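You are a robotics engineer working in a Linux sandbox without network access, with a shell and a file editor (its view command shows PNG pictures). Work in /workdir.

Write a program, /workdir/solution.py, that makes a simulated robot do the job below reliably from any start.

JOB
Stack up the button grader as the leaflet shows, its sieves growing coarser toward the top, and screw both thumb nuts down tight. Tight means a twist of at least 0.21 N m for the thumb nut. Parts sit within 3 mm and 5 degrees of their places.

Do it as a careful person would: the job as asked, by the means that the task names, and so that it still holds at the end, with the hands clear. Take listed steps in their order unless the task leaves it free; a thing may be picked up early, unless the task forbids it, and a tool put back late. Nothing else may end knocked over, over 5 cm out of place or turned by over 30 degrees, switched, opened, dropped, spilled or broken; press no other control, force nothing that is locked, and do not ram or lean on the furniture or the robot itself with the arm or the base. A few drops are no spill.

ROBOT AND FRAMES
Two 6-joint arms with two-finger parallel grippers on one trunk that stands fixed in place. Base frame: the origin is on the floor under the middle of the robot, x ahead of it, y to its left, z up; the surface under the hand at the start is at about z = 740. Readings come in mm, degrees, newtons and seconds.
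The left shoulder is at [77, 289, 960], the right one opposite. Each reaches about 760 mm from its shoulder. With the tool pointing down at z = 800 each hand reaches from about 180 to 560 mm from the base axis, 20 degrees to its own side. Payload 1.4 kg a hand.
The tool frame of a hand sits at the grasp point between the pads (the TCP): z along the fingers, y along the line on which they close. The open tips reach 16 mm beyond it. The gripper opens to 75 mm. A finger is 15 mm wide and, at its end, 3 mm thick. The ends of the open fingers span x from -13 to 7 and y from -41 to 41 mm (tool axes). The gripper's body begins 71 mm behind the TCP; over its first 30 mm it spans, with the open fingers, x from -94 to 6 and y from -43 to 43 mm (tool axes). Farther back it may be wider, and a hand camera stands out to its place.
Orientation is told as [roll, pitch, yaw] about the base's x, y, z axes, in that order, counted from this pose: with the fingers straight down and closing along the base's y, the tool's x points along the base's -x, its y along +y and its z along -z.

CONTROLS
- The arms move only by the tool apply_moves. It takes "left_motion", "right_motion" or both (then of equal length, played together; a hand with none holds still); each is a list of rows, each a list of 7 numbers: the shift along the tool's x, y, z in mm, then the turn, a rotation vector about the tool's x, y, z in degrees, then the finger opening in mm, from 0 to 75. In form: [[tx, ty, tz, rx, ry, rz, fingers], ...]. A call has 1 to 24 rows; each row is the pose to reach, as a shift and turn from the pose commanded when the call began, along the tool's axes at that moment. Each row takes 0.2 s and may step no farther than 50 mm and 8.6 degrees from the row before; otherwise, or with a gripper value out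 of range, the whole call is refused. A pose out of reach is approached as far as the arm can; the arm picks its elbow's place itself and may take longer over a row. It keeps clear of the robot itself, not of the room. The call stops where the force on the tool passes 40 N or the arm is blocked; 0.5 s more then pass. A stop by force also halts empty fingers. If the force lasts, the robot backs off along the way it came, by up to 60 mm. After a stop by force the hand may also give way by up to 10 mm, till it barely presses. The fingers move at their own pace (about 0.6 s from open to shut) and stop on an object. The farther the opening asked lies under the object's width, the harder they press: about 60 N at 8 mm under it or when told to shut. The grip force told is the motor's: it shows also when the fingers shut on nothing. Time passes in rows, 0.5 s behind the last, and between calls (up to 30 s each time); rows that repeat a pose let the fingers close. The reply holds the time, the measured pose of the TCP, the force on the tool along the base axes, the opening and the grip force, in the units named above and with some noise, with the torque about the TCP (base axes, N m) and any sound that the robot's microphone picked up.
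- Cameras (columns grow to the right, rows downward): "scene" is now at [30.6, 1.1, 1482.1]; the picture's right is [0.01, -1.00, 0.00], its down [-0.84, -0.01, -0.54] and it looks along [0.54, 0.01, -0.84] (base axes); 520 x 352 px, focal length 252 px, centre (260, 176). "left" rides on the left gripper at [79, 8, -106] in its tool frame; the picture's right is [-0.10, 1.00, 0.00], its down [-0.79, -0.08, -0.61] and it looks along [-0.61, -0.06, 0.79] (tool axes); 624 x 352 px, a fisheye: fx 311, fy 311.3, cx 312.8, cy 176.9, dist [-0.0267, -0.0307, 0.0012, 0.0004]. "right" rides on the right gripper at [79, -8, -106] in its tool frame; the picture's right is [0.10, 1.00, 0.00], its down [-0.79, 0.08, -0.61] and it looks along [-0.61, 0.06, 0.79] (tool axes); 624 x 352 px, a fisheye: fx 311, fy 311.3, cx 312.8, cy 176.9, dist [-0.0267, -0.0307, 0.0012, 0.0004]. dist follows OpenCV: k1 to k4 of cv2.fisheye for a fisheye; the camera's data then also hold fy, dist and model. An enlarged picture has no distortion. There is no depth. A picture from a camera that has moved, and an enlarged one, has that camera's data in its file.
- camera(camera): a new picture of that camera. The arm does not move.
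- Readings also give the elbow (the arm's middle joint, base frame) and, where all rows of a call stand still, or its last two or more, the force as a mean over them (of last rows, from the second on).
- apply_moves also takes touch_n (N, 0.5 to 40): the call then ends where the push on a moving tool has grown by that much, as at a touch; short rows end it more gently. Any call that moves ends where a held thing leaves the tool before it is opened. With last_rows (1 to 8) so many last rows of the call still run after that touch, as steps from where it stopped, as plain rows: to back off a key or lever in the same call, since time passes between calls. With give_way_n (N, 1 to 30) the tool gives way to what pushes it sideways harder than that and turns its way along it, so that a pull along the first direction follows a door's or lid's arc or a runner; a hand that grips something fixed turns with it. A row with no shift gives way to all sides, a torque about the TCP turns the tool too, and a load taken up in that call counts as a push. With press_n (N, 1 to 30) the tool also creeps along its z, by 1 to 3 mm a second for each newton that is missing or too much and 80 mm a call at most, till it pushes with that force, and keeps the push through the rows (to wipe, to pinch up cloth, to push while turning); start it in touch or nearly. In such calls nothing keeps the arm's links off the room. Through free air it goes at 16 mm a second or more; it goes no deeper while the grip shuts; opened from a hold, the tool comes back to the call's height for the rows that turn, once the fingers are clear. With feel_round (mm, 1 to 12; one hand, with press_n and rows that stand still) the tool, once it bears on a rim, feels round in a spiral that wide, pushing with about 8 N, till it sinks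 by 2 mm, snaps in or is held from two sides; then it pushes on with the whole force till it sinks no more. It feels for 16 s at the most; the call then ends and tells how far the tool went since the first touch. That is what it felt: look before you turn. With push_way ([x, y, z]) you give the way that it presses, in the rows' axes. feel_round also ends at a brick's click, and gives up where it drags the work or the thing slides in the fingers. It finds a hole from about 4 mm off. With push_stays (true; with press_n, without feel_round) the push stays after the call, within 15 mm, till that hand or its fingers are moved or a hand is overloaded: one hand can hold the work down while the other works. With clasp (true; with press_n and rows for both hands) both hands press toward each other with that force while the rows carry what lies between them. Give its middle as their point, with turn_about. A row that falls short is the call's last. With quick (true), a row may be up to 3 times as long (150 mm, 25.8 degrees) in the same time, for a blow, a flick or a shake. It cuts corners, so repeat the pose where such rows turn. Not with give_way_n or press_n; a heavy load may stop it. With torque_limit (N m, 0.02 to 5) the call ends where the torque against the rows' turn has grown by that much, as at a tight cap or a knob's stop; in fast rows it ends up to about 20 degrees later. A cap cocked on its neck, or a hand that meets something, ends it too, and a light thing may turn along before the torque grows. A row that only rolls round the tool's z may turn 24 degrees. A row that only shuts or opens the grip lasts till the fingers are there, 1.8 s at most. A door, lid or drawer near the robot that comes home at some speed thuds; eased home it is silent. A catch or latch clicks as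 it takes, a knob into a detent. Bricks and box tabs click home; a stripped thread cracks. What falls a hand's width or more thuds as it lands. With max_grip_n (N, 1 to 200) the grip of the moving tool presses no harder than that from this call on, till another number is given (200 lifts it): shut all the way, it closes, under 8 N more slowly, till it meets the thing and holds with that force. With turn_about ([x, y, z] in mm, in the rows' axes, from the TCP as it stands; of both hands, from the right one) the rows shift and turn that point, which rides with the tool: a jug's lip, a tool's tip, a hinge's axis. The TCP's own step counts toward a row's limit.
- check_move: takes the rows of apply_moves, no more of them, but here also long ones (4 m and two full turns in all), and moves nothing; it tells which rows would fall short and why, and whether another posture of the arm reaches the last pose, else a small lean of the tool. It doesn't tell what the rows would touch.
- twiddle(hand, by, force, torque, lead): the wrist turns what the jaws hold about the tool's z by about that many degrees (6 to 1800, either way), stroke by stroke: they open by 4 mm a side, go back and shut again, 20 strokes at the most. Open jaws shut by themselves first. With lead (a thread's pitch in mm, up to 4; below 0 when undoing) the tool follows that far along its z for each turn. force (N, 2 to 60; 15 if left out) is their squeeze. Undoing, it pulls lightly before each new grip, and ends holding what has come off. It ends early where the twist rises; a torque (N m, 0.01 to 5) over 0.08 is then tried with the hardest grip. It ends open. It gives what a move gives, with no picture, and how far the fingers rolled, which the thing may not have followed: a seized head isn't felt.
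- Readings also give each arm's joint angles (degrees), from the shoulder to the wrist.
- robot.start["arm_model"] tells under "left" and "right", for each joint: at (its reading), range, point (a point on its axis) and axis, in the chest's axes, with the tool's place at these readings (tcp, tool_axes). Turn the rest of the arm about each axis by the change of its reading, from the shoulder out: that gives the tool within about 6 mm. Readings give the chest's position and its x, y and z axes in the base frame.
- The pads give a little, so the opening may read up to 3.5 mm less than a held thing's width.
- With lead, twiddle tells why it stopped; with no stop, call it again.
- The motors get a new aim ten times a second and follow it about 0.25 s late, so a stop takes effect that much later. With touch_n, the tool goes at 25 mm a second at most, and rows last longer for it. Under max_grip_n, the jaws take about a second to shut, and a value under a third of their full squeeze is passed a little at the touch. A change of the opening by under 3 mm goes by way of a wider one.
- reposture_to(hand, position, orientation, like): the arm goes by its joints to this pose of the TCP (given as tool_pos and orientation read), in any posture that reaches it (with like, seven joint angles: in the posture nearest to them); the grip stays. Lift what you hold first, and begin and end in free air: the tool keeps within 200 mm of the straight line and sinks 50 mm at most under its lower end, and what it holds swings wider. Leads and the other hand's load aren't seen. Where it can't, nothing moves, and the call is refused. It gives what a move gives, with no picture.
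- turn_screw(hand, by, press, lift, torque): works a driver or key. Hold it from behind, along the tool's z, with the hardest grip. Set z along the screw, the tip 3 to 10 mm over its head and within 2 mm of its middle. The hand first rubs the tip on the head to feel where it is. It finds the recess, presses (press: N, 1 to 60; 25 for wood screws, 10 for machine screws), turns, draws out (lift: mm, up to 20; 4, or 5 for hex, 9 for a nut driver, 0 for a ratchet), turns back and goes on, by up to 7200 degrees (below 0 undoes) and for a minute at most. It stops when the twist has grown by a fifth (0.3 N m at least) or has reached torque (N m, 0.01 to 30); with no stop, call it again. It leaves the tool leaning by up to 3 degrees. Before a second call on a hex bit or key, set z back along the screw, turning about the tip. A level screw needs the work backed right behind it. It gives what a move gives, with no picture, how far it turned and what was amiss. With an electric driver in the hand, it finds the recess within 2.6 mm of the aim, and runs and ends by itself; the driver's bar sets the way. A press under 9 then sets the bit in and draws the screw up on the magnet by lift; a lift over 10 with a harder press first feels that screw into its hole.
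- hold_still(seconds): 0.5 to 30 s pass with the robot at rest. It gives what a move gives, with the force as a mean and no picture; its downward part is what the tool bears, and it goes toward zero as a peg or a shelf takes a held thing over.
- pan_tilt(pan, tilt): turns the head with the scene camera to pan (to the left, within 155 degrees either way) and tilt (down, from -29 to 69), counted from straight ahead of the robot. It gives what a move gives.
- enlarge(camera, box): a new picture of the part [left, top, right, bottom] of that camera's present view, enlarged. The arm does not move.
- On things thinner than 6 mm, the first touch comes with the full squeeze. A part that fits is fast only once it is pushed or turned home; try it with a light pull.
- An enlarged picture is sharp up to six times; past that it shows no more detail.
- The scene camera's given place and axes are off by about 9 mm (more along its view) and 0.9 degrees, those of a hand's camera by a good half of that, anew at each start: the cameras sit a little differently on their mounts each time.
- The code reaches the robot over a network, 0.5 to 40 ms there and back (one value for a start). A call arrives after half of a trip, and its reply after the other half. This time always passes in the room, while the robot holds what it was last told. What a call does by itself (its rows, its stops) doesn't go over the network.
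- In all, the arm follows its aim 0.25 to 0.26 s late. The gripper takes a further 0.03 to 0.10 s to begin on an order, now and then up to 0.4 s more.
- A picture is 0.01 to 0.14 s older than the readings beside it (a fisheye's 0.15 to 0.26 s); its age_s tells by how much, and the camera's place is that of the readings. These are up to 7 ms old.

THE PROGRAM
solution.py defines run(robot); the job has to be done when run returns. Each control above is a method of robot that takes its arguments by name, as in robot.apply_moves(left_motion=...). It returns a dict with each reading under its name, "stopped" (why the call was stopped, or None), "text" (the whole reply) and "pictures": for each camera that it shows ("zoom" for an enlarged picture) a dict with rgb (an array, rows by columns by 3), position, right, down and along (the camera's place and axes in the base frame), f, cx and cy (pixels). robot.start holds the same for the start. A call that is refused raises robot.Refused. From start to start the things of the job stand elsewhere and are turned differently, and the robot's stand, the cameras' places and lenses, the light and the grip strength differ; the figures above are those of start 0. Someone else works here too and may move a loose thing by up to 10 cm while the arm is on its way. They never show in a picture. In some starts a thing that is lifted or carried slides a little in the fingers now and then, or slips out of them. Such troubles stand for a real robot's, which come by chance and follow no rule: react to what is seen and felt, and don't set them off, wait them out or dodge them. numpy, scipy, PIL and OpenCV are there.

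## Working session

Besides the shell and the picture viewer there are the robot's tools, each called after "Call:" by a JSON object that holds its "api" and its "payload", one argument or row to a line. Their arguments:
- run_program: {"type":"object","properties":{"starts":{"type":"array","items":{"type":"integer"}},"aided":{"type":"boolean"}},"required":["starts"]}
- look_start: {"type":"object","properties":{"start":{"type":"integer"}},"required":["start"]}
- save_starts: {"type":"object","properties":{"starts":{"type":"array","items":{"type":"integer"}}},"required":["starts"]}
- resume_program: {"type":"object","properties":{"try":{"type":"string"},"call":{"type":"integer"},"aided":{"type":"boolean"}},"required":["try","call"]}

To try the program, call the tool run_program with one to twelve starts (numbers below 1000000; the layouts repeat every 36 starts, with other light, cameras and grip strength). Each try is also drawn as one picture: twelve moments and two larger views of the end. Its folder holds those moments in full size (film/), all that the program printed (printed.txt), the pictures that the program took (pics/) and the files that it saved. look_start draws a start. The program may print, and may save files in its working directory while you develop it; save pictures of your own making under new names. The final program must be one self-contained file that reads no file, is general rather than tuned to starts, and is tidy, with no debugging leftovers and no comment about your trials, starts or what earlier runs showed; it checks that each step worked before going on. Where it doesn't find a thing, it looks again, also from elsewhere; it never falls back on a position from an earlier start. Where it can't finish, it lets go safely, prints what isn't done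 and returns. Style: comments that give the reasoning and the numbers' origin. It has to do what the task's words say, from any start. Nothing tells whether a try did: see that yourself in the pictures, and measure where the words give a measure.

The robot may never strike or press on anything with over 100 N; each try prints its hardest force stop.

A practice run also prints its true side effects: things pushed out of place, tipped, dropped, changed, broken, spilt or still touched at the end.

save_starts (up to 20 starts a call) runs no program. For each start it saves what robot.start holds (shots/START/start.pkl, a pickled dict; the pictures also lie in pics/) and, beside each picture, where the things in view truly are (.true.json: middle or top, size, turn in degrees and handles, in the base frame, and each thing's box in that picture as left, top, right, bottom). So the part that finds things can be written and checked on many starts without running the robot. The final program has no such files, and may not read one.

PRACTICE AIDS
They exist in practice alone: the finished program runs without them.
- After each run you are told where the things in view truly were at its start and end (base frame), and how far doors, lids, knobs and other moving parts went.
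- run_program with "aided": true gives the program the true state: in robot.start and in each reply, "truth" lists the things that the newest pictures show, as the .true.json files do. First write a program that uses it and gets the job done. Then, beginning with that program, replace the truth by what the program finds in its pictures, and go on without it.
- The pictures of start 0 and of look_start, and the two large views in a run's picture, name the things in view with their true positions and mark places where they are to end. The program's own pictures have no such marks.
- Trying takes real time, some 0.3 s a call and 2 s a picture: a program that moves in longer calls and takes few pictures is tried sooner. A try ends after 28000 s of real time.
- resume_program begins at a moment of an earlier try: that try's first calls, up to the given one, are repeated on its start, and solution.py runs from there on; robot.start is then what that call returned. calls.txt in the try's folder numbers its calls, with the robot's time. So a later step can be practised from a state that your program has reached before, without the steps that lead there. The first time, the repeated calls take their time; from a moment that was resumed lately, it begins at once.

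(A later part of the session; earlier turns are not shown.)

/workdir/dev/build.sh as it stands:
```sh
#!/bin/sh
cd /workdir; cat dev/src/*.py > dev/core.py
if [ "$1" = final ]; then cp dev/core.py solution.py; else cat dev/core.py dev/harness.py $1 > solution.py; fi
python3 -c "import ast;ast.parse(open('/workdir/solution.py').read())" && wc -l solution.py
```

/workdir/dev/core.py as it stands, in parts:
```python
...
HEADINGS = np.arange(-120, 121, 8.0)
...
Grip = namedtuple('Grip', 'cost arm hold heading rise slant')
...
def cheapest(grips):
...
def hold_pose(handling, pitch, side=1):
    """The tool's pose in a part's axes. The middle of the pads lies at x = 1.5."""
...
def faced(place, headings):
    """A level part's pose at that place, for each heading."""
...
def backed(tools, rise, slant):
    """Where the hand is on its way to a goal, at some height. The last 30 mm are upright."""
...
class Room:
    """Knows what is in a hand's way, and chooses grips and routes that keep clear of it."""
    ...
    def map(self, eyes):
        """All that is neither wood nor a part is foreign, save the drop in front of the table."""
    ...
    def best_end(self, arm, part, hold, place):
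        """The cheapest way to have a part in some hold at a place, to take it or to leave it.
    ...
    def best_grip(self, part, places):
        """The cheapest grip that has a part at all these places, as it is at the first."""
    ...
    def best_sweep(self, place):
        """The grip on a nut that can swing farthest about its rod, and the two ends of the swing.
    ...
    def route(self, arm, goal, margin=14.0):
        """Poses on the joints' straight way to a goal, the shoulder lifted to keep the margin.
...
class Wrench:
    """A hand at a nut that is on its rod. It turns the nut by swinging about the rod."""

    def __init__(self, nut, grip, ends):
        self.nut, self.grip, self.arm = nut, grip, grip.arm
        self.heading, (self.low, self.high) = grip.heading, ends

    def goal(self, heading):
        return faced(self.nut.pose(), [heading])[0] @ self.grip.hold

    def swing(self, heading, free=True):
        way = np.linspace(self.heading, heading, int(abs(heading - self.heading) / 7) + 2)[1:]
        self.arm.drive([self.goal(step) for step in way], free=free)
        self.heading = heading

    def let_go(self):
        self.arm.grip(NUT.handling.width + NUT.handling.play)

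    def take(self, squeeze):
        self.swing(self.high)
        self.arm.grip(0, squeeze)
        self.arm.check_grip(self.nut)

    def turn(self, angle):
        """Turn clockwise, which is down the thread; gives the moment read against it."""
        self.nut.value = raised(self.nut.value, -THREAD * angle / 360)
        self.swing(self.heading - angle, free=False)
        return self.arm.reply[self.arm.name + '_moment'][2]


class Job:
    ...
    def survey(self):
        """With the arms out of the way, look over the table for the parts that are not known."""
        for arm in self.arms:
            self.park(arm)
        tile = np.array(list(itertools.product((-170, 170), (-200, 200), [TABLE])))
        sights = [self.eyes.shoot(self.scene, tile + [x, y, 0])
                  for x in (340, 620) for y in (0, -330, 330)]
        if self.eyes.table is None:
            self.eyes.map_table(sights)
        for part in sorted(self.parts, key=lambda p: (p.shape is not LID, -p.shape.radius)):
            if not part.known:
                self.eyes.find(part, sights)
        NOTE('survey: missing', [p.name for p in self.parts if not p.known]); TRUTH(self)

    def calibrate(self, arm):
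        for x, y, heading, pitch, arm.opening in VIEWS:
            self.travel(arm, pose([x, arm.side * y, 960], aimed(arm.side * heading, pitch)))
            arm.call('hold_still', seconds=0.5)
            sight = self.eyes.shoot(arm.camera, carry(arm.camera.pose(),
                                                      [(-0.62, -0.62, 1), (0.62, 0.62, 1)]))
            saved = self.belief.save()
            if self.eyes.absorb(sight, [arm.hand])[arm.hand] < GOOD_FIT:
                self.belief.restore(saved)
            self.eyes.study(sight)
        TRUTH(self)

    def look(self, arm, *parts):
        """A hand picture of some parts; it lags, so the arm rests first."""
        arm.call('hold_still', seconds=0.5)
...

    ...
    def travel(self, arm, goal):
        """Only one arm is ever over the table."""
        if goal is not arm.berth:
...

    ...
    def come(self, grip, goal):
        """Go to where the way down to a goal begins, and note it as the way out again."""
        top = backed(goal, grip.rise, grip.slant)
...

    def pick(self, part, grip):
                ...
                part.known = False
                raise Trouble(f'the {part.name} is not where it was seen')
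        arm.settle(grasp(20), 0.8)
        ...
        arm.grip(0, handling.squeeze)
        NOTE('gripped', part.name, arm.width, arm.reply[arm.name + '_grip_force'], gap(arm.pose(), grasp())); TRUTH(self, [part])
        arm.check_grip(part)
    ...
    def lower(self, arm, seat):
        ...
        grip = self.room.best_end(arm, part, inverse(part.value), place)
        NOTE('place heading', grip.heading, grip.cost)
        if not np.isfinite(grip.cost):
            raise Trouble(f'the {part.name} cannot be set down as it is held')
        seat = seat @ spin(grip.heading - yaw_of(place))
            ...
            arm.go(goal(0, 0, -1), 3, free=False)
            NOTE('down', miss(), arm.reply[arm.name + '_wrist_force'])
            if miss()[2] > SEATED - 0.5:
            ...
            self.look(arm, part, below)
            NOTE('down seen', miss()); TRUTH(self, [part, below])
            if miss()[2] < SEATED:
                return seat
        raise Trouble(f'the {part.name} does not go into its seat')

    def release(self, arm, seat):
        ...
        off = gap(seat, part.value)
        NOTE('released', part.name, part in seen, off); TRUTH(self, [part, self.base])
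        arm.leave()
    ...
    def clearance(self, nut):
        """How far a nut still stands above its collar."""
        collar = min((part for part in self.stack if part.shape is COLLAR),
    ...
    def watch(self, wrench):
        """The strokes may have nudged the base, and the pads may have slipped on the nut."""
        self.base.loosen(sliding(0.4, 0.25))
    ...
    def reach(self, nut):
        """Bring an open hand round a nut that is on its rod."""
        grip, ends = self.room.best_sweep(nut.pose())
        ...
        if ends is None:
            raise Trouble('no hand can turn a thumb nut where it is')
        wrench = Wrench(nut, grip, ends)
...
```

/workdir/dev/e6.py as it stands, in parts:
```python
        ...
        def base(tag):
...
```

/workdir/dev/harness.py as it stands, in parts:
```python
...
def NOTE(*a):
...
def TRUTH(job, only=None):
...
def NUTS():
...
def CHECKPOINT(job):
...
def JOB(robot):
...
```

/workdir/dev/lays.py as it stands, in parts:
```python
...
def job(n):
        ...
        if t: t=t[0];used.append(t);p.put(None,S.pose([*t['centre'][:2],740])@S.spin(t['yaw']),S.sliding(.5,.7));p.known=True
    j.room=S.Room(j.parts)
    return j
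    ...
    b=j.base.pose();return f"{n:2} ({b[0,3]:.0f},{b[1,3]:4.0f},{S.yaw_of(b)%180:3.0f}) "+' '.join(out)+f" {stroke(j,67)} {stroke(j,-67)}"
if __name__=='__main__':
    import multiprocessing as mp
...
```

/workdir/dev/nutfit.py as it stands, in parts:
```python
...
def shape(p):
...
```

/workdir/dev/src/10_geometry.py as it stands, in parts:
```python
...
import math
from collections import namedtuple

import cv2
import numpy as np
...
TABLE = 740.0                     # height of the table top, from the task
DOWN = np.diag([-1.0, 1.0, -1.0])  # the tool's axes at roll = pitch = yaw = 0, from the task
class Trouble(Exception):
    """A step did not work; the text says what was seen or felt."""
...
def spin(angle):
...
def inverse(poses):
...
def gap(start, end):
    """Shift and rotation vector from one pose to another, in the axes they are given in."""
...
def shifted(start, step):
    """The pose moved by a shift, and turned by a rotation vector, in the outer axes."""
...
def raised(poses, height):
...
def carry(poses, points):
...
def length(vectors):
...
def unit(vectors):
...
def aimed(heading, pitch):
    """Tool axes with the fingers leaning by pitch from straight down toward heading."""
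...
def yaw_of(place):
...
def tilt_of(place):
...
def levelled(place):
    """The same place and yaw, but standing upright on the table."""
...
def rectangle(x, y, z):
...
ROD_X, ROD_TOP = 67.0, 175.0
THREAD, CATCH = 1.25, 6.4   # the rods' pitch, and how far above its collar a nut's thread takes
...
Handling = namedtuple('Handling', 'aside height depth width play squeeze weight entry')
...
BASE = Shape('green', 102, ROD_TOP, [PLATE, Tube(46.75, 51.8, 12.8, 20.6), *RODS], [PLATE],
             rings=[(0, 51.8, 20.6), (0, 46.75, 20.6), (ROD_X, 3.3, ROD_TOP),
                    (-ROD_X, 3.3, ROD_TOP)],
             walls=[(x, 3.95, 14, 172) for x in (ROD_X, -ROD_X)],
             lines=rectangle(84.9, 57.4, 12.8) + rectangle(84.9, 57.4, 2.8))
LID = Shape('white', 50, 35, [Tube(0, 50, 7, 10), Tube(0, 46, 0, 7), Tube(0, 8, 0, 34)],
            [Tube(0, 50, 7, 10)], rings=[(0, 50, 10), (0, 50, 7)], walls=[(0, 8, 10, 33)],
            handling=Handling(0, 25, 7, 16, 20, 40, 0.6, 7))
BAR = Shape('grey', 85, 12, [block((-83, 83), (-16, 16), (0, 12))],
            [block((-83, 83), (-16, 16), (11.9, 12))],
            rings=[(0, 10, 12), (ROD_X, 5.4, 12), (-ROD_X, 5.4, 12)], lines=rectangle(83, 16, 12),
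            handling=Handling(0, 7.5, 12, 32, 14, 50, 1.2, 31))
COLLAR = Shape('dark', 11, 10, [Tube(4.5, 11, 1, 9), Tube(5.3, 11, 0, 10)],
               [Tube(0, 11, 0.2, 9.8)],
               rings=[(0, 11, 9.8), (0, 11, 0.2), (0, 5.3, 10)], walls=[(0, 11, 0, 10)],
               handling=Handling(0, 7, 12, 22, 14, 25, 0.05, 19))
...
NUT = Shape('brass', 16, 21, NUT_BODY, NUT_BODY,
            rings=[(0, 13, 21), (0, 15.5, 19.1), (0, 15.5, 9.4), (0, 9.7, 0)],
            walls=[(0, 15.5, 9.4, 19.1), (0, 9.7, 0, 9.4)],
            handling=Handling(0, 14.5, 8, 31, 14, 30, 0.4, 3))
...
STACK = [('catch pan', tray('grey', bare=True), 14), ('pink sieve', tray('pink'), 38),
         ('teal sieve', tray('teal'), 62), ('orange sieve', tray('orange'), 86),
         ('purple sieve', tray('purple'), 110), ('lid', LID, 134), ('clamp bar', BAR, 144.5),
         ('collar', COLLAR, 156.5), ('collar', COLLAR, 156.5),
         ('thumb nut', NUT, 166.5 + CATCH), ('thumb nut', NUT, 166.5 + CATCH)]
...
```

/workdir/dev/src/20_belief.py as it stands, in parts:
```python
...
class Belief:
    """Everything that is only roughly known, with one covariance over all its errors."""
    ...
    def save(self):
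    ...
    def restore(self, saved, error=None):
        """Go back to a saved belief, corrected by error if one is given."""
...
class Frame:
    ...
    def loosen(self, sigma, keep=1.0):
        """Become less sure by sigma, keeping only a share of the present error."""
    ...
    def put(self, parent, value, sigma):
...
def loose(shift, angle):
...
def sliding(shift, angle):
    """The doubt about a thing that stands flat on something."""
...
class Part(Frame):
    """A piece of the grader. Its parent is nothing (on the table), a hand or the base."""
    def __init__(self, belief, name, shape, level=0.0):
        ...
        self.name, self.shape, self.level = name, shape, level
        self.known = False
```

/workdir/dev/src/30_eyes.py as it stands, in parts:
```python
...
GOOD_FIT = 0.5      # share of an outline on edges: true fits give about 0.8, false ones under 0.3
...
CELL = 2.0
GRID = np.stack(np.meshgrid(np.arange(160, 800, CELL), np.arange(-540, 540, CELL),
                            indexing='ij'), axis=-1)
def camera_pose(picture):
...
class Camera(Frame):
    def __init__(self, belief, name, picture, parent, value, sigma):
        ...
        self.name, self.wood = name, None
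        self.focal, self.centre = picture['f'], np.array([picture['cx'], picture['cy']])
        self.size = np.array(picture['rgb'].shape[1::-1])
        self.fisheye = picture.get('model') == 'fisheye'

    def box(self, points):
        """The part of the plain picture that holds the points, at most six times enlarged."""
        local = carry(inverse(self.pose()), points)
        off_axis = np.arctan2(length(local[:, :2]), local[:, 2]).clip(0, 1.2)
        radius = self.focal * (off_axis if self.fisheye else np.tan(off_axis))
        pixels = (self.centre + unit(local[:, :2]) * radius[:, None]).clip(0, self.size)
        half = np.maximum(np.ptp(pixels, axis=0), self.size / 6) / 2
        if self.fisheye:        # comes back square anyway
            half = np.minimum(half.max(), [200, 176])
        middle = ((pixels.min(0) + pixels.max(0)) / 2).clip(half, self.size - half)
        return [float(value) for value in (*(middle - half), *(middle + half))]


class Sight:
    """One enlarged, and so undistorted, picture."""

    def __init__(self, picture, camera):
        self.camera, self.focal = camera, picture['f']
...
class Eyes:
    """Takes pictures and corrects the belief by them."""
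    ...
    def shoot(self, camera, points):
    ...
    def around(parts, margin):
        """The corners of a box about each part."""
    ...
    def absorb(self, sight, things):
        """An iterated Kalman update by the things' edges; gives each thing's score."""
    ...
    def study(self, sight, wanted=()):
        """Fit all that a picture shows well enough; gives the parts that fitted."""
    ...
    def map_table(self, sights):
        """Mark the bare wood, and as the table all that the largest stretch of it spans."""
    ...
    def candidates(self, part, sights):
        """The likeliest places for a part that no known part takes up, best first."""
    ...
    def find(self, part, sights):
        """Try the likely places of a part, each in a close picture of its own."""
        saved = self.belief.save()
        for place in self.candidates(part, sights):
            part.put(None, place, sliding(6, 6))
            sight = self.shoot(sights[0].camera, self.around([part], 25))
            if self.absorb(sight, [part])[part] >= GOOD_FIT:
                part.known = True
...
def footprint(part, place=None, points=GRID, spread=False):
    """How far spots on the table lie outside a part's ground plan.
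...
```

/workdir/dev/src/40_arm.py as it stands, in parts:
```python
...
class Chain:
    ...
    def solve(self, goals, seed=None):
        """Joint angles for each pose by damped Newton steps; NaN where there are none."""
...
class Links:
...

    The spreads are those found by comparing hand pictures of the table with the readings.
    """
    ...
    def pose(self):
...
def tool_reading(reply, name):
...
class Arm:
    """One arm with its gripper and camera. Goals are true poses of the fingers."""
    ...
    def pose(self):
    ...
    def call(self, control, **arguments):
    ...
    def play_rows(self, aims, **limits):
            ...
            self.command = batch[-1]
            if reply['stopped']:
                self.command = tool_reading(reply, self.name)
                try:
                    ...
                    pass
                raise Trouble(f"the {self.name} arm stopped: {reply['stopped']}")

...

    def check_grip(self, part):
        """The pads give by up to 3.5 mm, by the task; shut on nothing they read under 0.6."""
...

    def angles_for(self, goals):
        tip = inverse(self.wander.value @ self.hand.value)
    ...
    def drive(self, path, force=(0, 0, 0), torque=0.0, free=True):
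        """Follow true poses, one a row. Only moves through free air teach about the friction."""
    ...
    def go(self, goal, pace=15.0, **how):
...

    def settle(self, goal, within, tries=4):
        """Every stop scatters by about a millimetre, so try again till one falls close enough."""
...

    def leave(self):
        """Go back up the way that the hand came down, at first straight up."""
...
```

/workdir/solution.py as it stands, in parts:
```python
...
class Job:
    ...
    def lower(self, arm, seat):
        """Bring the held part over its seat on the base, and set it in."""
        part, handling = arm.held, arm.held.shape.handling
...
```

```bash
cd /workdir; python3 - <<'EOF'
p='dev/src/30_eyes.py'; s=open(p).read()
old=s[s.index("    def box(self, points):"):s.index("class Sight:")]
new='''    def box(self, points):
        """The part of the plain picture that holds the points, at most six times enlarged.

        A fisheye's comes back square, and coarse if it takes in the picture's outer sixths.
        """
        local = carry(inverse(self.pose()), points)
        off_axis = np.arctan2(length(local[:, :2]), local[:, 2]).clip(0, 1.2)
        radius = self.focal * (off_axis if self.fisheye else np.tan(off_axis))
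        reach = self.size / [3 if self.fisheye else 2, 2]
        pixels = (unit(local[:, :2]) * radius[:, None]).clip(-reach, reach)
        half = np.maximum(np.ptp(pixels, axis=0), self.size / 6) / 2
        half = np.minimum(half.max(), reach) if self.fisheye else half
        middle = ((pixels.min(0) + pixels.max(0)) / 2).clip(half - reach, reach - half)
        return np.r_[self.size / 2 + middle - half, self.size / 2 + middle + half].tolist()


'''
s=s.replace(old,new)
s=s.replace("""        self.focal, self.centre = picture['f'], np.array([picture['cx'], picture['cy']])
        self.size = np.array(picture['rgb'].shape[1::-1])
        self.fisheye""","""        self.focal, self.size = picture['f'], np.array(picture['rgb'].shape[1::-1])
        self.fisheye""")
s=s.replace("""        for place in self.candidates(part, sights):
            part.put(None, place, sliding(6, 6))""","""        for place in self.candidates(part, sights):
            if place[:3, 0] @ part.pose()[:3, 0] < 0:       # keep the base's two rods apart
                place = place @ spin(180)
            part.put(None, place, sliding(6, 6))""")
open(p,'w').write(s)

p='dev/src/40_arm.py'; s=open(p).read()
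old=s[s.index("    def settle(self, goal, within, tries=4):"):s.index("    def leave(self):")]
new='''    def sink(self, goal, height, **how):
        """Straight down to a goal from that high above it, slowly enough to get in line first."""
        self.drive([raised(goal, lift) for lift in np.linspace(height, 0, int(height / 3) + 2)],
                   **how)

    def land(self, goal, height, within):
        """Every stop scatters by about a millimetre, and more where joints have just turned back.

        So a stop that misses is not corrected on the spot: the hand comes down anew.
        """
        for attempt in range(3):
            if attempt:
                self.go(raised(goal, height + 4))
            self.sink(goal, height)
            miss = gap(self.pose(), goal)
            NOTE('    landed', miss)
            if length(miss[:3] * [1, 1, 0.5]) < within * (1 + attempt / 4):
                return

'''
s=s.replace(old,new)
s=s.replace("""            if reply['stopped']:
                self.command = tool_reading(reply, self.name)""","""            if reply['stopped'] or 'out of reach' in reply['text']:
                self.command = tool_reading(reply, self.name)""")
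s=s.replace("""raise Trouble(f"the {self.name} arm stopped: {reply['stopped']}")""","""raise Trouble(f"the {self.name} arm stopped: {reply['stopped'] or 'out of reach'}")""")
old=s[s.index("    def check_grip(self, part):"):s.index("    def angles_for(self, goals):")]
new='''    def spans(self, width):
        """Whether the fingers are shut on something that thick; the pads give by up to 3.5 mm."""
        return self.opening == 0 and max(0.8, width - 4) < self.width < width + 2

    def take(self, name, width, squeeze):
        self.grip(0, squeeze)
        if not self.spans(width):
            raise Trouble(f'the fingers closed to {self.width} mm on the {name}')

'''
s=s.replace(old,new)
open(p,'w').write(s)

p='dev/src/10_geometry.py'; s=open(p).read()
s=s.replace("""             lines=rectangle(84.9, 57.4, 12.8) + rectangle(84.9, 57.4, 2.8))""","""             lines=rectangle(84.9, 57.4, 12.8) + rectangle(84.9, 57.4, 2.8),
             handling=Handling(0, 98, 4, 8, 24, 30, 0, 0))      # only ever dragged, by a rod""")
open(p,'w').write(s)
EOF
cat > dev/src/47_plan.py <<'EOF'


HARD = 2.6      # seats that cost more than this are at the very end of an arm's reach
AWKWARD = 4.5   # the same for taking a part and seating it, together


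def dragged(place, rod, step):
    """Where the base ends when a rod, free to spin in the fingers, is moved by a step.

    It slides along the pull and turns by the pull's moment over the square of 79 mm, which is
    the measured mean radius of its feet's friction.
    """
    for _ in range(20):
        lever = np.cross([0, 0, 1], place[:3, 0] * rod) / 79
        slide = np.linalg.solve(np.eye(3) + np.outer(lever, lever), step * [1, 1, 0] / 20)
        place = shifted(place, np.r_[slide, 0, 0, math.degrees(lever @ slide / 79)])
    return place


class Planner:
    """Looks ahead: rehearses the job in the model, and finds ways round what cannot be done."""

    def __init__(self, room):
        self.room, self.base, self.stack = room, room.base, room.parts[1:]

    def free_seats(self, part):
        """Where on the base a part may go; collars and nuts have two seats."""
        seats = [pose([x, 0, part.level]) for x in
                 ((ROD_X, -ROD_X) if part.shape in (COLLAR, NUT) else (0,))]
        taken = [other.value[0, 3] for other in self.stack
                 if other is not part and other.shape is part.shape and other.seated]
        return [seat for seat in seats if all(abs(x - seat[0, 3]) > 20 for x in taken)]

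    def fitting(self, part, place):
        """The best grip to bring a part from a place to a seat, and that seat."""
        return min(((self.room.best_grip(part, [place, self.base.pose() @ seat]), seat)
                    for seat in self.free_seats(part)), key=lambda plan: plan[0].cost)

    @contextmanager
    def rehearsal(self, site, until=None):
        """For a while, imagine the base at a site and all parts before `until` on it."""
        before = [(part, part.parent, part.value, part.seated) for part in self.room.parts]
        self.base.value = site
        for part in itertools.takewhile(lambda part: part is not until, self.stack):
            if not part.seated:
                part.parent, part.value, part.seated = self.base, self.free_seats(part)[0], True
        try:
            yield
        finally:
            for part, part.parent, part.value, part.seated in before:
                pass

    def hardship(self, site):
        """The cost of the worst seat with the base at a site. The trays' are never the worst."""
        bar, nut = self.stack[6], self.stack[-1]
        with self.rehearsal(site, bar):
            costs = [self.room.best_grip(bar, [site @ pose([0, 0, bar.level])]).cost]
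        with self.rehearsal(site):
            for part in self.stack[-2:]:
                costs += [self.room.best_grip(part, [part.pose()]).cost + 1,
                          self.room.best_sweep(part.pose())[0].cost]
        return max(costs)

    def rod_grip(self, rod, step):
        """The best grip on a rod, with room for the hand all along a drag."""
        grips, foot, handling = [], self.base.pose() @ pose([rod, 0, 0]), BASE.handling
        for arm, pitch in itertools.product(self.room.arms, (41, 46, 52, 58)):
            hold, opening = hold_pose(handling, pitch), handling.width + handling.play
            tools = faced(foot, HEADINGS) @ hold
            costs = self.room.costs(arm, tools, opening, [self.base], 105, 0.6)
            for share in (0.3, 0.6, 1):
                costs += self.room.costs(arm, pose(share * step) @ tools, opening, [], 0, 0,
                                         skip=[self.base]) / 3
            grips.append(Grip(costs.min(), arm, hold, HEADINGS[costs.argmin()], 105, 0.6))
        return cheapest(grips)

    def in_the_way(self, sites):
        """The loose parts that the base would come close to at any of these sites."""
        room = np.min([footprint(self.base, site) for site in sites], axis=0)
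        return [part for part in self.stack
                if part.known and part.parent is None and room[footprint(part) < 0].min() < 12]

    def best_drag(self):
        """The rod to pull toward the robot and the step, or nothing if the base may stay."""
        site = self.base.pose()
        best, plan = self.hardship(site), None
        NOTE('hardship', best)
        if best <= HARD:
            return None
        best = min(best, 20) + 2
        for distance, rod in itertools.product((35, 55, 75, 100, 130, 160), (ROD_X, -ROD_X)):
            step = np.array([-distance, 0, 0])
            sites = [dragged(site, rod, share * step) for share in (0.3, 0.6, 1)]
            cost = distance / 80 + 0.5 * len(self.in_the_way(sites))
            if cost + 1.5 < best and self.room.floor[footprint(self.base, sites[-1]) < 0].all():
                hardship = self.hardship(sites[-1])
                cost += hardship + 2 * (hardship > HARD)
                if cost < best and np.isfinite(self.rod_grip(rod, step).cost):
                    best, plan = cost, (rod, step, sites)
                NOTE('  drag', rod, distance, hardship, cost, best)
        return plan

    def spots(self, part, sites):
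        """Free places on the table for a part, the roomiest and handiest first."""
        room = CELL * cv2.distanceTransform(np.uint8(self.room.floor), cv2.DIST_L2, 5)
        room = np.min([room, *(footprint(self.base, site) - 10 for site in sites),
                       *(footprint(other) for other in self.stack
                         if other is not part and other.known and other.parent is None)], axis=0)
        found, bar = [], part.shape is BAR
        for yaw in (0, 45, 90, 135) if bar else (0,):
            along = np.outer(np.linspace(-67, 67, 7) if bar else [0], spin(yaw)[:2, 0])
            free = np.min([np.roll(room, (-offset / CELL).astype(int), (0, 1))
                           for offset in along], axis=0) - min(part.shape.radius, 16 if bar else 50)
            for spot, margin in zip(GRID[::12, ::12].reshape(-1, 2), free[::12, ::12].ravel()):
                if margin > 14:
                    cost = length((spot - [390, 0]) / [200, 500]) - min(margin, 45) / 45
                    found.append((cost, pose([*spot, TABLE]) @ spin(yaw)))
        return [place for _, place in sorted(found, key=lambda entry: entry[0])]

    def relay(self, part, sites, reach):
        """A spot that `reach` has a grip for, and from which the part can later be seated."""
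        best, plan, tried = np.inf, None, []
        for place in self.spots(part, sites):
            if any(length(gap(place, other)) < 45 for other in tried):
                continue
            tried.append(place)
            grip = reach(place)
            if grip.cost < best:
                with self.rehearsal(sites[-1], part):
                    cost = grip.cost + min(self.fitting(part, place)[0].cost, 50)
                if cost < best:
                    best, plan = cost, (grip, place)
            if best < 1.5 + len(tried) / 3 or len(tried) == 30:
                break
        if plan is None:
            raise Trouble(f'there is no way to move the {part.name}')
        NOTE('relay', part.name, best, len(tried), plan[1][:2, 3], yaw_of(plan[1]))
        return plan
EOF
python3 - <<'EOF'
p='/workdir/dev/src/47_plan.py'; s=open(p).read()
s=s.replace("""        before = [(part, part.parent, part.value, part.seated) for part in self.room.parts]""","""        before = [dict(vars(part)) for part in self.room.parts]""")
s=s.replace("""            for part, part.parent, part.value, part.seated in before:
                pass
""","""            for part, state in zip(self.room.parts, before):
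                vars(part).update(state)
""")
s=s.replace("bar, nut = self.stack[6], self.stack[-1]","bar = self.stack[6]")
s=s.replace("""                costs += self.room.costs(arm, pose(share * step) @ tools, opening, [], 0, 0,
                                         skip=[self.base]) / 3""","""                with self.rehearsal(dragged(self.base.pose(), rod, share * step), self.stack[0]):
                    costs += self.room.costs(arm, pose(share * step) @ tools, opening,
                                             [self.base], 0) / 3""")
open(p,'w').write(s)
p='/workdir/dev/src/20_belief.py'; s=open(p).read()
s=s.replace("        self.known = False\n","        self.known = self.seated = False\n")
open(p,'w').write(s)
p='/workdir/dev/src/10_geometry.py'; s=open(p).read()
s=s.replace("from collections import namedtuple\n","from collections import namedtuple\nfrom contextlib import contextmanager\n")
open(p,'w').write(s)
EOF
cat > dev/src/50_job.py <<'EOF'


# ----------------------------------------------------------------------------------- the job

# Poses that turn every joint both ways over the work, to learn an arm's errors from:
# (x, y and heading toward the arm's own side, pitch, finger opening).
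VIEWS = ((330, 200, -5, 0, 75), (390, 90, -65, 12, 40), (400, 200, 15, 20, 15),
         (300, 110, -35, 0, 55))
SEATED = 1.7    # a part caught on a rim or a rod's tip stands at least 3 mm too high
TWIST = 0.33    # N m: the task's 0.21, and three times the scatter of a mean of three readings


class Wrench:
    """A hand at a nut that is on its rod. It turns the nut by swinging about the rod."""

    def __init__(self, nut, grip, ends):
        self.nut, self.grip, self.arm = nut, grip, grip.arm
        self.heading, (self.low, self.high) = grip.heading, ends

    def goal(self, heading):
        return faced(self.nut.pose(), [heading])[0] @ self.grip.hold

    def swing(self, heading, free=True):
        way = np.linspace(self.heading, heading, int(abs(heading - self.heading) / 7) + 2)[1:]
        self.arm.drive([self.goal(step) for step in way], free=free)
        self.heading = heading

    def stroke(self, angle, step, squeeze):
        """Grip and turn clockwise, which is down the thread; yields the moments read on the way."""
        self.swing(self.high)
        self.arm.take(self.nut.name, NUT.handling.width, squeeze)
        count = math.ceil(angle / step)
        for _ in range(count):
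            self.nut.value = raised(self.nut.value, -THREAD * angle / count / 360)
            self.swing(self.heading - angle / count, free=False)
            NOTE('  turn', self.heading, self.arm.reply[self.arm.name + '_moment'][2], NUTS())
            yield self.arm.reply[self.arm.name + '_moment'][2]

    def let_go(self):
        self.arm.grip(NUT.handling.width + NUT.handling.play)

    def leave(self):
        self.swing(self.grip.heading)
        self.arm.leave()


class Job:
    def __init__(self, robot):
        self.robot, self.belief = robot, Belief()
        self.base = Part(self.belief, 'base', BASE)
        self.stack = [Part(self.belief, *entry) for entry in STACK]
        self.parts, self.nuts = [self.base, *self.stack], self.stack[-2:]
        self.arms = [Arm(robot, self.belief, name) for name in ('left', 'right')]
        self.eyes, self.room = Eyes(robot, self.belief, self.parts), Room(self.parts, self.arms)
        self.eyes.grippers = [arm.hand for arm in self.arms]
        self.planner = Planner(self.room)
        self.idle = {nut.slots.start: [] for nut in self.nuts}
        self.scene, self.tight = None, []

    # ---- looking

    def begin(self):
        for arm in self.arms:
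            arm.park()
        self.robot.pan_tilt(pan=0, tilt=60)
        picture = self.robot.camera(camera='scene')['pictures']['scene']
        self.scene = Camera(self.belief, 'scene', picture, None, camera_pose(picture),
                            [6, 6, 10, 0.7, 0.7, 0.7])
        self.survey()
        self.room.map(self.eyes)

    def survey(self):
        """With the arms out of the way, look over the table for the parts that are not known."""
        for arm in self.arms:
            self.park(arm)
        tile = np.array(list(itertools.product((-170, 170), (-200, 200), [TABLE])))
        sights = [self.eyes.shoot(self.scene, tile + [x, y, 0])
                  for x in (340, 620) for y in (0, -330, 330)]
        if self.eyes.table is None:
            self.eyes.map_table(sights)
        for part in sorted(self.parts, key=lambda p: (p.shape is not LID, -p.shape.radius)):
            if not part.known:
                self.eyes.find(part, sights)
        NOTE('survey: missing', [p.name for p in self.parts if not p.known]); TRUTH(self)

    def locate(self, *parts):
        """Make sure that these parts and the base are known."""
        if not all(part.known for part in (self.base, *parts)):
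            self.survey()
        for part in (self.base, *parts):
            if not part.known:
                raise Trouble(f'the {part.name} is not to be found')

    def calibrate(self, arm):
        for x, y, heading, pitch, arm.opening in VIEWS:
            self.travel(arm, pose([x, arm.side * y, 960], aimed(arm.side * heading, pitch)))
            arm.call('hold_still', seconds=0.5)
            sight = self.eyes.shoot(arm.camera, carry(arm.camera.pose(),
                                                      [(-0.62, -0.62, 1), (0.62, 0.62, 1)]))
            saved = self.belief.save()
            if self.eyes.absorb(sight, [arm.hand])[arm.hand] < GOOD_FIT:
                self.belief.restore(saved)
            self.eyes.study(sight)
        TRUTH(self)

    def look(self, arm, *parts):
        """A hand picture of some parts; it lags, so the arm rests first."""
        arm.call('hold_still', seconds=0.5)
        if arm.held:
            if not arm.spans(arm.held.shape.handling.width):
                raise Trouble(f'the {arm.held.name} has left the fingers')
            arm.held.loosen(loose(0.3, 0.5))        # it may have slid in them
        return self.eyes.study(self.eyes.shoot(arm.camera, self.eyes.around(parts, 20)), parts)

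    def look_at_grader(self, arm, *parts):
        """Before a hand goes in among the rods: is the grader still where it was?"""
        if not any(part is self.base or part.seated for part in self.look(arm, self.base, *parts)):
            self.base.known = False
            raise Trouble('the base is not where it was seen')
        self.base.known = True

    # ---- moving

    def travel(self, arm, goal):
        """Only one arm is ever over the table."""
        if goal is not arm.berth:
            self.park(self.arms[arm is self.arms[0]])
        arm.drive(self.room.route(arm, goal))

    def park(self, arm):
        if not arm.parked:
            self.travel(arm, arm.berth)
            arm.park()

    def come(self, grip, goal):
        """Go to where the way down to a goal begins, and note it as the way out again."""
        top = backed(goal, grip.rise, grip.slant)
        self.travel(grip.arm, top)
        grip.arm.way_out = top

    # ---- taking and leaving parts

    def pick(self, part, grip):
        arm, handling = grip.arm, part.shape.handling
        NOTE('PICK', part.name, grip.cost, arm.name, round(tilt_of(grip.hold @ pose(axes=DOWN))), grip[3:])

        def grasp(height=0):
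            place = part.pose()
            turned = grip.heading - yaw_of(place)
            turned = 180 * round(turned / 180) if part.shape is BAR else turned
            return backed(place @ spin(turned) @ grip.hold, height, grip.slant)

        arm.opening = handling.width + handling.play
        self.come(grip, grasp())
        for height in (min(50, grip.rise), 24):
            arm.go(grasp(height))
            if part not in self.look(arm, part):
                part.known = False
                raise Trouble(f'the {part.name} is not where it was seen')
        arm.land(grasp(), 20, 2.0)
        arm.take(part.name, handling.width, handling.squeeze)
        NOTE('gripped', part.name, arm.width, arm.reply[arm.name + '_grip_force'], gap(arm.pose(), grasp())); TRUTH(self, [part])
        # The pads square the part up across the fingers; along them it stays as it stood.
        slip = (inverse(grasp()) @ arm.pose())[:3, 3] * [1, 0, 1]
        part.put(arm.hand, inverse(grip.hold @ pose(slip)),
                 [1.5 if handling.aside else 0.7, 0.5, 0.7, 1.5, 1.5, 1.5])
        arm.held = part
        arm.leave()
        seen = self.look(arm, part)
        NOTE('in hand', part in seen, gap(inverse(grip.hold), part.value)); TRUTH(self, [part])

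    def leaving(self, arm, place):
        """The best way to leave the held part at a place."""
        return self.room.best_end(arm, arm.held, inverse(arm.held.value), place)

    def release(self, arm, parent, value, sigma):
        """Open, and look whether the part stays put; gives whether it was seen."""
        part, arm.held = arm.held, None
        part.put(parent, value, sigma)
        arm.grip(part.shape.handling.width + part.shape.handling.play)
        arm.go(raised(arm.pose(), 24), 10, free=False)
        seen = part in self.look(arm, part)
        NOTE('released', part.name, seen, gap(value, part.value)); TRUTH(self, [part, self.base])
        arm.leave()
        return seen

    def set_down(self, arm, place):
        """Leave the held part on the table."""
        part, grip = arm.held, self.leaving(arm, place)
        if grip.arm is None:
            raise Trouble(f'the {part.name} cannot be set down as it is held')
        place = faced(place, [grip.heading])[0]
        self.come(grip, place @ grip.hold)
        arm.go(raised(place @ grip.hold, 28))
        self.look(arm, part)
        arm.sink(raised(place, -1) @ inverse(part.value), 24, free=False)
        part.known = self.release(arm, None, levelled(part.pose()), sliding(1.5, 1.5))

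    def relay(self, part, sites):
        """Move a part to a spot that is handier, with the base at all the given sites."""
        grip, place = self.planner.relay(
            part, sites, lambda place: self.room.best_grip(part, [part.pose(), place]))
        self.pick(part, grip)
        self.set_down(grip.arm, place)

    def set_in(self, arm, seat):
        """Bring the held part over its seat on the base, and set it in."""
        part, entry = arm.held, arm.held.shape.handling.entry
        grip = self.leaving(arm, self.base.pose() @ seat)
        NOTE('place heading', grip.heading, grip.cost)
        if grip.arm is None:
            raise Trouble(f'the {part.name} cannot be seated as it is held')
        seat = seat @ spin(grip.heading - yaw_of(self.base.pose() @ seat))
        below = max((other for other in self.stack if other.seated), default=self.base,
                    key=lambda other: other.level - length(other.value[:2, 3] - seat[:2, 3]))

        def goal(*offset):
            return shifted(self.base.pose() @ seat, offset) @ inverse(part.value)

        def miss():
            return gap(self.base.pose() @ seat, part.pose())

        self.come(grip, goal(0, 0, 0))
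        self.look_at_grader(arm, part)
        for attempt in range(4):
            arm.go(goal(0, 0, entry + 20))
            NOTE('seen', [p.name[:4] for p in self.look(arm, part, below)], miss()); TRUTH(self, [part, below])
            arm.land(goal(0, 0, entry + 6), 12, 1.3)
            NOTE('seen', [p.name[:4] for p in self.look(arm, part, below)], miss()); TRUTH(self, [part, below])
            arm.sink(goal(0, 0, -1), entry + 5, free=False)
            NOTE('down', miss(), arm.reply[arm.name + '_wrist_force'])
            if miss()[2] > SEATED - 0.5:
                # Caught on an edge: bear down a little more and stir, wider at each attempt.
                stir = 1.5 + 0.5 * attempt
                arm.drive([goal(stir * math.cos(a), stir * math.sin(a), -3)
                           for a in np.radians(range(0, 361, 30))] + [goal(0, 0, -2)], free=False)
                NOTE('stirred', miss(), arm.reply[arm.name + '_wrist_force'])
            self.look(arm, part, below)
            NOTE('down seen', miss()); TRUTH(self, [part, below])
            if miss()[2] < SEATED:
                break
        else:
            raise Trouble(f'the {part.name} does not go into its seat')
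        seen = self.release(arm, self.base, seat, [0.5, 0.5, 1.0, 1.2, 1.2, 0.5])
        # A nut is fast on its thread by now; whether it comes down is watched later on.
        if seen and part.shape is not NUT and (miss()[2] > SEATED + 0.5 or length(miss()[:2]) > 3):
            raise Trouble(f'the {part.name} does not sit right')
        part.put(self.base, seat, [0.25, 0.25, 0.4 if part.shape is NUT else 0.1, 0.1, 0.1, 0.3])
        part.seated = True

    def fit(self, part):
        """Bring a part to its seat from wherever it is."""
        self.locate(*(other for other in self.stack if other is part or other.was_known))
        holder = next((arm for arm in self.arms if arm.held is part), None)
        if holder:
            seat = min(self.planner.free_seats(part),
                       key=lambda seat: self.leaving(holder, self.base.pose() @ seat).cost)
            return self.set_in(holder, seat)
        grip, seat = self.planner.fitting(part, part.pose())
        if grip.cost > 2 * AWKWARD:
            self.relay(part, [self.base.pose()])
            self.locate(part)
            grip, seat = self.planner.fitting(part, part.pose())
        if grip.arm is None:
            raise Trouble(f'no hand can bring the {part.name} to its seat')
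        self.pick(part, grip)
        self.set_in(grip.arm, seat)

    # ---- making room

    def drag(self, rod, step):
        """Slide the bare base over the table by a rod."""
        grip, handling = self.planner.rod_grip(rod, step), BASE.handling
        NOTE('DRAG', rod, step, grip.cost, grip.arm and (grip.arm.name, round(tilt_of(grip.hold @ pose(axes=DOWN))), grip[3:]))
        if grip.arm is None:
            raise Trouble('no hand can take the base by its rod')
        arm = grip.arm

        def grasp(height=0):
            foot = faced(self.base.pose() @ pose([rod, 0, 0]), [grip.heading])[0]
            return backed(foot @ grip.hold, height, grip.slant)

        arm.opening = handling.width + handling.play
        self.come(grip, grasp())
        self.look_at_grader(arm)
        arm.go(grasp(30))
        self.look(arm, self.base)
        arm.land(grasp(), 24, 2.5)
        arm.take('rod', handling.width, handling.squeeze)
        start = arm.pose()
        # The base takes some 5 N to slide, and the arm would trail by 15 mm for that.
        arm.drive([shifted(start, share * step) for share in np.linspace(0, 1, 24)],
                  force=5 * unit(step), free=False)
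        NOTE('dragged', gap(start, arm.pose()), arm.reply[arm.name + '_wrist_force'], NUTS())
        arm.go(arm.pose(), free=False)
        self.base.value = dragged(self.base.pose(), rod, gap(start, arm.pose())[:3])
        self.base.loosen(sliding(4, 4))
        arm.grip(handling.width + handling.play)
        arm.way_out = backed(arm.pose(), grip.rise, grip.slant)
        arm.leave()
        self.look_at_grader(arm)
        TRUTH(self, [self.base])

    def prepare(self):
        """While the base is still bare, mend all that would be out of reach later on."""
        self.locate(*self.stack)
        drag = self.planner.best_drag()
        sites = [self.base.pose(), *(drag[2] if drag else [])]
        for part in self.planner.in_the_way(sites) if drag else []:
            self.relay(part, sites)
        for part in self.stack:
            with self.planner.rehearsal(sites[-1], part):
                cost = self.planner.fitting(part, part.pose())[0].cost
            NOTE('rehearsed', part.name, cost)
            if cost > AWKWARD:
                self.relay(part, sites)
        if drag:
            self.drag(*drag[:2])

    # ---- the nuts

    def clearance(self, nut):
        """How far a nut still stands above its collar."""
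        collar = min((part for part in self.stack if part.shape is COLLAR),
                     key=lambda part: length(part.value[:3, 3] - nut.value[:3, 3]))
        return nut.value[2, 3] - collar.value[2, 3] - COLLAR.height

    def watch(self, wrench):
        """The strokes may have nudged the base, and the pads may have slipped on the nut."""
        self.base.loosen(sliding(0.4, 0.25))
        wrench.nut.loosen([0, 0, 0.12, 0, 0, 0])
        before = self.clearance(wrench.nut)
        seen = self.look(wrench.arm, wrench.nut)
        NOTE('watch', [p.name[:4] for p in seen], before, self.clearance(wrench.nut)); TRUTH(self, [wrench.nut, self.base])

    def reach(self, nut):
        """Bring an open hand round a nut that is on its rod."""
        self.locate()
        grip, ends = self.room.best_sweep(nut.pose())
        NOTE('SWEEP', grip.cost, grip.arm and (grip.arm.name, round(tilt_of(grip.hold @ pose(axes=DOWN))), grip[3:]), ends)
        if grip.arm is None:
            raise Trouble('no hand can turn a thumb nut where it is')
        wrench = Wrench(nut, grip, ends)
        grip.arm.opening = NUT.handling.width + NUT.handling.play
        self.come(grip, wrench.goal(grip.heading))
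        self.look_at_grader(grip.arm, nut)
        grip.arm.sink(wrench.goal(grip.heading), 24)
        self.watch(wrench)
        return wrench

    def run_down(self, nut):
        """Spin a nut down till it is half a millimetre above its collar, and no farther.

        The rods stand outside the lid's rim, so a nut that is tightened alone tips the bar over
        that rim and lifts its other end seven times as far.
        """
        wrench, turned = self.reach(nut), 0
        for _ in range(90):
            angle = min(wrench.high - wrench.low, (self.clearance(nut) - 0.5) / THREAD * 360)
            if angle < 15:
                return wrench.leave()
            self.idle[nut.slots.start] += wrench.stroke(angle, 50, 20)
            wrench.let_go()
            turned += angle
            if turned > 280:
                wrench.swing(wrench.grip.heading)
                self.watch(wrench)
                turned = 0
        raise Trouble('a thumb nut does not come down its thread')

    def tighten(self):
        """Turn the nuts by turns, a third of a turn at a time, till both resist with TWIST.

        What the arm reads while it spins a nut freely is its own friction, and does not count.
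        Tightening one nut only ever adds to the load on the other.
        """
        for nut in self.nuts * 8:
            if nut not in self.tight:
                wrench, twist = self.reach(nut), 0
                idle = max(0.1, np.median(self.idle[nut.slots.start]))
                swing = min(wrench.high - wrench.low, 120)
                for _ in range(round(120 / swing)):
                    moments = []
                    for moment in wrench.stroke(swing, 8, 45):
                        moments.append(moment - idle)
                        twist = sum(moments[-3:]) / 3
                        if twist >= TWIST:
                            break
                    wrench.let_go()
                    NOTE('TWIST', twist, 'idle', idle, self.clearance(nut))
                    if twist >= TWIST:
                        self.tight.append(nut)
                        break
                wrench.leave()
        if len(self.tight) < 2:
            raise Trouble('a thumb nut does not get tight')

    # ---- the whole

    def recover(self, keep):
        """After a mishap: get the hands free, and unless told to keep it, put down any load."""
        for arm in self.arms:
            part = arm.held
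            if part and not arm.spans(part.shape.handling.width):
                arm.held, part.known = None, False
                part.put(None, levelled(part.pose()), np.zeros(6))
            if not arm.held and arm.opening == 0:
                arm.grip(min(75, max(arm.width, 15) + 14))
            arm.leave()
            if arm.held and not keep:
                self.locate()
                self.set_down(arm, self.planner.relay(part, [self.base.pose()],
                                                      lambda place: self.leaving(arm, place))[1])

    def persist(self, step, *arguments):
        """Do a step, and after a mishap do it again from whatever state that has left."""
        for attempt in range(7):
            try:
                if attempt:
                    self.recover(keep=attempt % 2)
                return step(*arguments)
            except (Trouble, self.robot.Refused) as mishap:
                print(f'Mishap: {mishap}.')
                NOTE('TROUBLE', mishap); CHECKPOINT(self)
        raise Trouble('that is too many mishaps')

    def do(self):
        if self.scene is None:
            self.persist(self.begin)
            for arm in self.arms:
                self.persist(self.calibrate, arm)
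            CHECKPOINT(self)
        if not self.stack[0].seated:
            self.persist(self.prepare)
        for part in self.stack:
            if not part.seated:
                CHECKPOINT(self)
                self.persist(self.fit, part)
            if part.shape is NUT and self.clearance(part) > 1:
                self.persist(self.run_down, part)
        CHECKPOINT(self)
        self.persist(self.tighten)
        for arm in self.arms:
            self.park(arm)


def run(robot):
    JOB(robot).do()
EOF
python3 - <<'EOF'
p='/workdir/dev/src/50_job.py'; s=open(p).read()
s=s.replace("""        self.locate(*(other for other in self.stack if other is part or other.was_known))
""","""        self.locate(part)
""")
s=s.replace("""        if not all(part.known for part in (self.base, *parts)):
            self.survey()
        for part in (self.base, *parts):""","""        if not all(part.known for part in self.parts):
            self.survey()
        for part in (self.base, *parts):""")
s=s.replace('''"""Make sure that these parts and the base are known."""''','''"""Look for whatever is not known; the base and these parts have to be found."""''')
open(p,'w').write(s)
EOF
dev/build.sh; cat > dev/lays4.py <<'EOF'
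import sys; from lays import *
def row(n):
    t=time.time();j=job(n);j.room=S.Room(j.parts,j.arms);j.room.floor[:]=(S.GRID[...,0]>235)&(S.GRID[...,0]<760)&(abs(S.GRID[...,1])<400);j.planner=S.Planner(j.room);out=[]
    S.NOTE=lambda *a: out.append(' '.join(str(round(float(x),2) if isinstance(x,(float,np.floating)) else x) for x in a)) if a[0] not in('rehearsed','  drag') or (a[0]=='rehearsed' and a[2]>3) else 0
    j.locate=lambda *a:0
    for p in j.parts:
        if not p.known: p.put(None,S.pose([300,-350,740]),S.sliding(1,1));p.known=True
    def pick(part,grip): out.append(f'pick {grip.cost:.1f} {grip.arm.name} {S.tilt_of(grip.hold@S.pose(axes=S.DOWN)):.0f} {grip[3:]}');j.cur=part
    def set_down(arm,place): j.cur.value=place
    def drag(rod,step):
        g=j.planner.rod_grip(rod,step);j.base.value=S.dragged(j.base.pose(),rod,step);out.append(f'DRAG {rod} {step[0]} {g.cost:.1f} {g.arm and g.arm.name} {g[3]} -> {j.base.pose()[:2,3]} {S.yaw_of(j.base.pose())%180:.0f} hard {j.planner.hardship(j.base.pose()):.2f}')
    j.pick,j.set_down,j.drag=pick,set_down,drag
    try: j.prepare()
    except S.Trouble as e: out.append('TROUBLE '+str(e))
    return f'{n} ({time.time()-t:.0f}s): '+'; '.join(out).replace('np.float64','')
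if __name__=='__main__':
    import multiprocessing as mp
    with mp.Pool(2) as P:
        for o in P.imap(row,[int(a) for a in sys.argv[1:]] or range(20)): print(o)
EOF
sed -i 's/    j.room=S.Room(j.parts)$//' dev/lays.py; cd dev; export OMP_NUM_THREADS=1 OPENBLAS_NUM_THREADS=1; time python3 lays4.py
```

```text
1951 solution.py
0 (6s): hardship 2.29; rehearsed clamp bar 3.57
1 (6s): hardship 1.66
2 (5s): hardship 1.44
3 (6s): hardship 2.58
4 (7s): hardship 2.3; rehearsed clamp bar 5.94; relay clamp bar 5.08 11 [328.  12.] 45.0; pick 0.1 left 0 ((-81.0), 60, 0)
5 (12s): hardship 1.42; rehearsed clamp bar inf; TROUBLE there is no way to move the clamp bar
6 (18s): hardship inf; rehearsed clamp bar 5.0; relay clamp bar 5.28 12 [ 472. -252.] 0.0; pick 0.8 right 28 ((81.0), (200.0), 0); rehearsed thumb nut 5.68; relay thumb nut 2.59 4 [400. -12.] 0.0; pick 2.2 left 41 ((0.0), (200.0), 0.6); DRAG 67.0 -35 0.5 right 32.0 -> [530.16 101.54] 74 hard 1.72
7 (5s): hardship 1.88
8 (5s): hardship 1.87
9 (23s): hardship inf; relay clamp bar 1.29 1 [424.  84.] 90.0; pick 0.1 left 0 ((-109.0), 60, 0); DRAG -67.0 -55 0.5 left -24.0 -> [582.01  92.53] 1 hard 2.30
10 (5s): hardship 1.68
11 (12s): hardship inf; relay collar 0.92 1 [400.  36.] 0.0; pick 0.3 right 20 ((24.0), (200.0), 0); DRAG -67.0 -35 0.5 left -32.0 -> [538.79 -61.2 ] 117 hard 1.65
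12 (6s): hardship 1.66
13 (19s): hardship inf; DRAG -67.0 -55 0.5 right 24.0 -> [594.33  -4.23] 42 hard 2.41
14 (6s): hardship 2.06
15 (11s): hardship 2.04; rehearsed clamp bar 4.88; relay clamp bar 5.23 12 [ 496. -252.] 0.0; pick 1.0 right 35 ((90.0), (200.0), 0)
16 (13s): hardship 1.82; rehearsed collar inf; relay collar 4.15 8 [304.  84.] 0.0; pick 3.9 left 41 ((0.0), (200.0), 0.6)
17 (7s): hardship 1.97
18 (7s): hardship 1.9; rehearsed clamp bar 3.21
19 (17s): hardship 1.99; rehearsed clamp bar 3.28; rehearsed thumb nut 3.49; rehearsed thumb nut inf; TROUBLE there is no way to move the thumb nut
real	1m45.495s
user	3m12.113s
sys	0m0.339s
```

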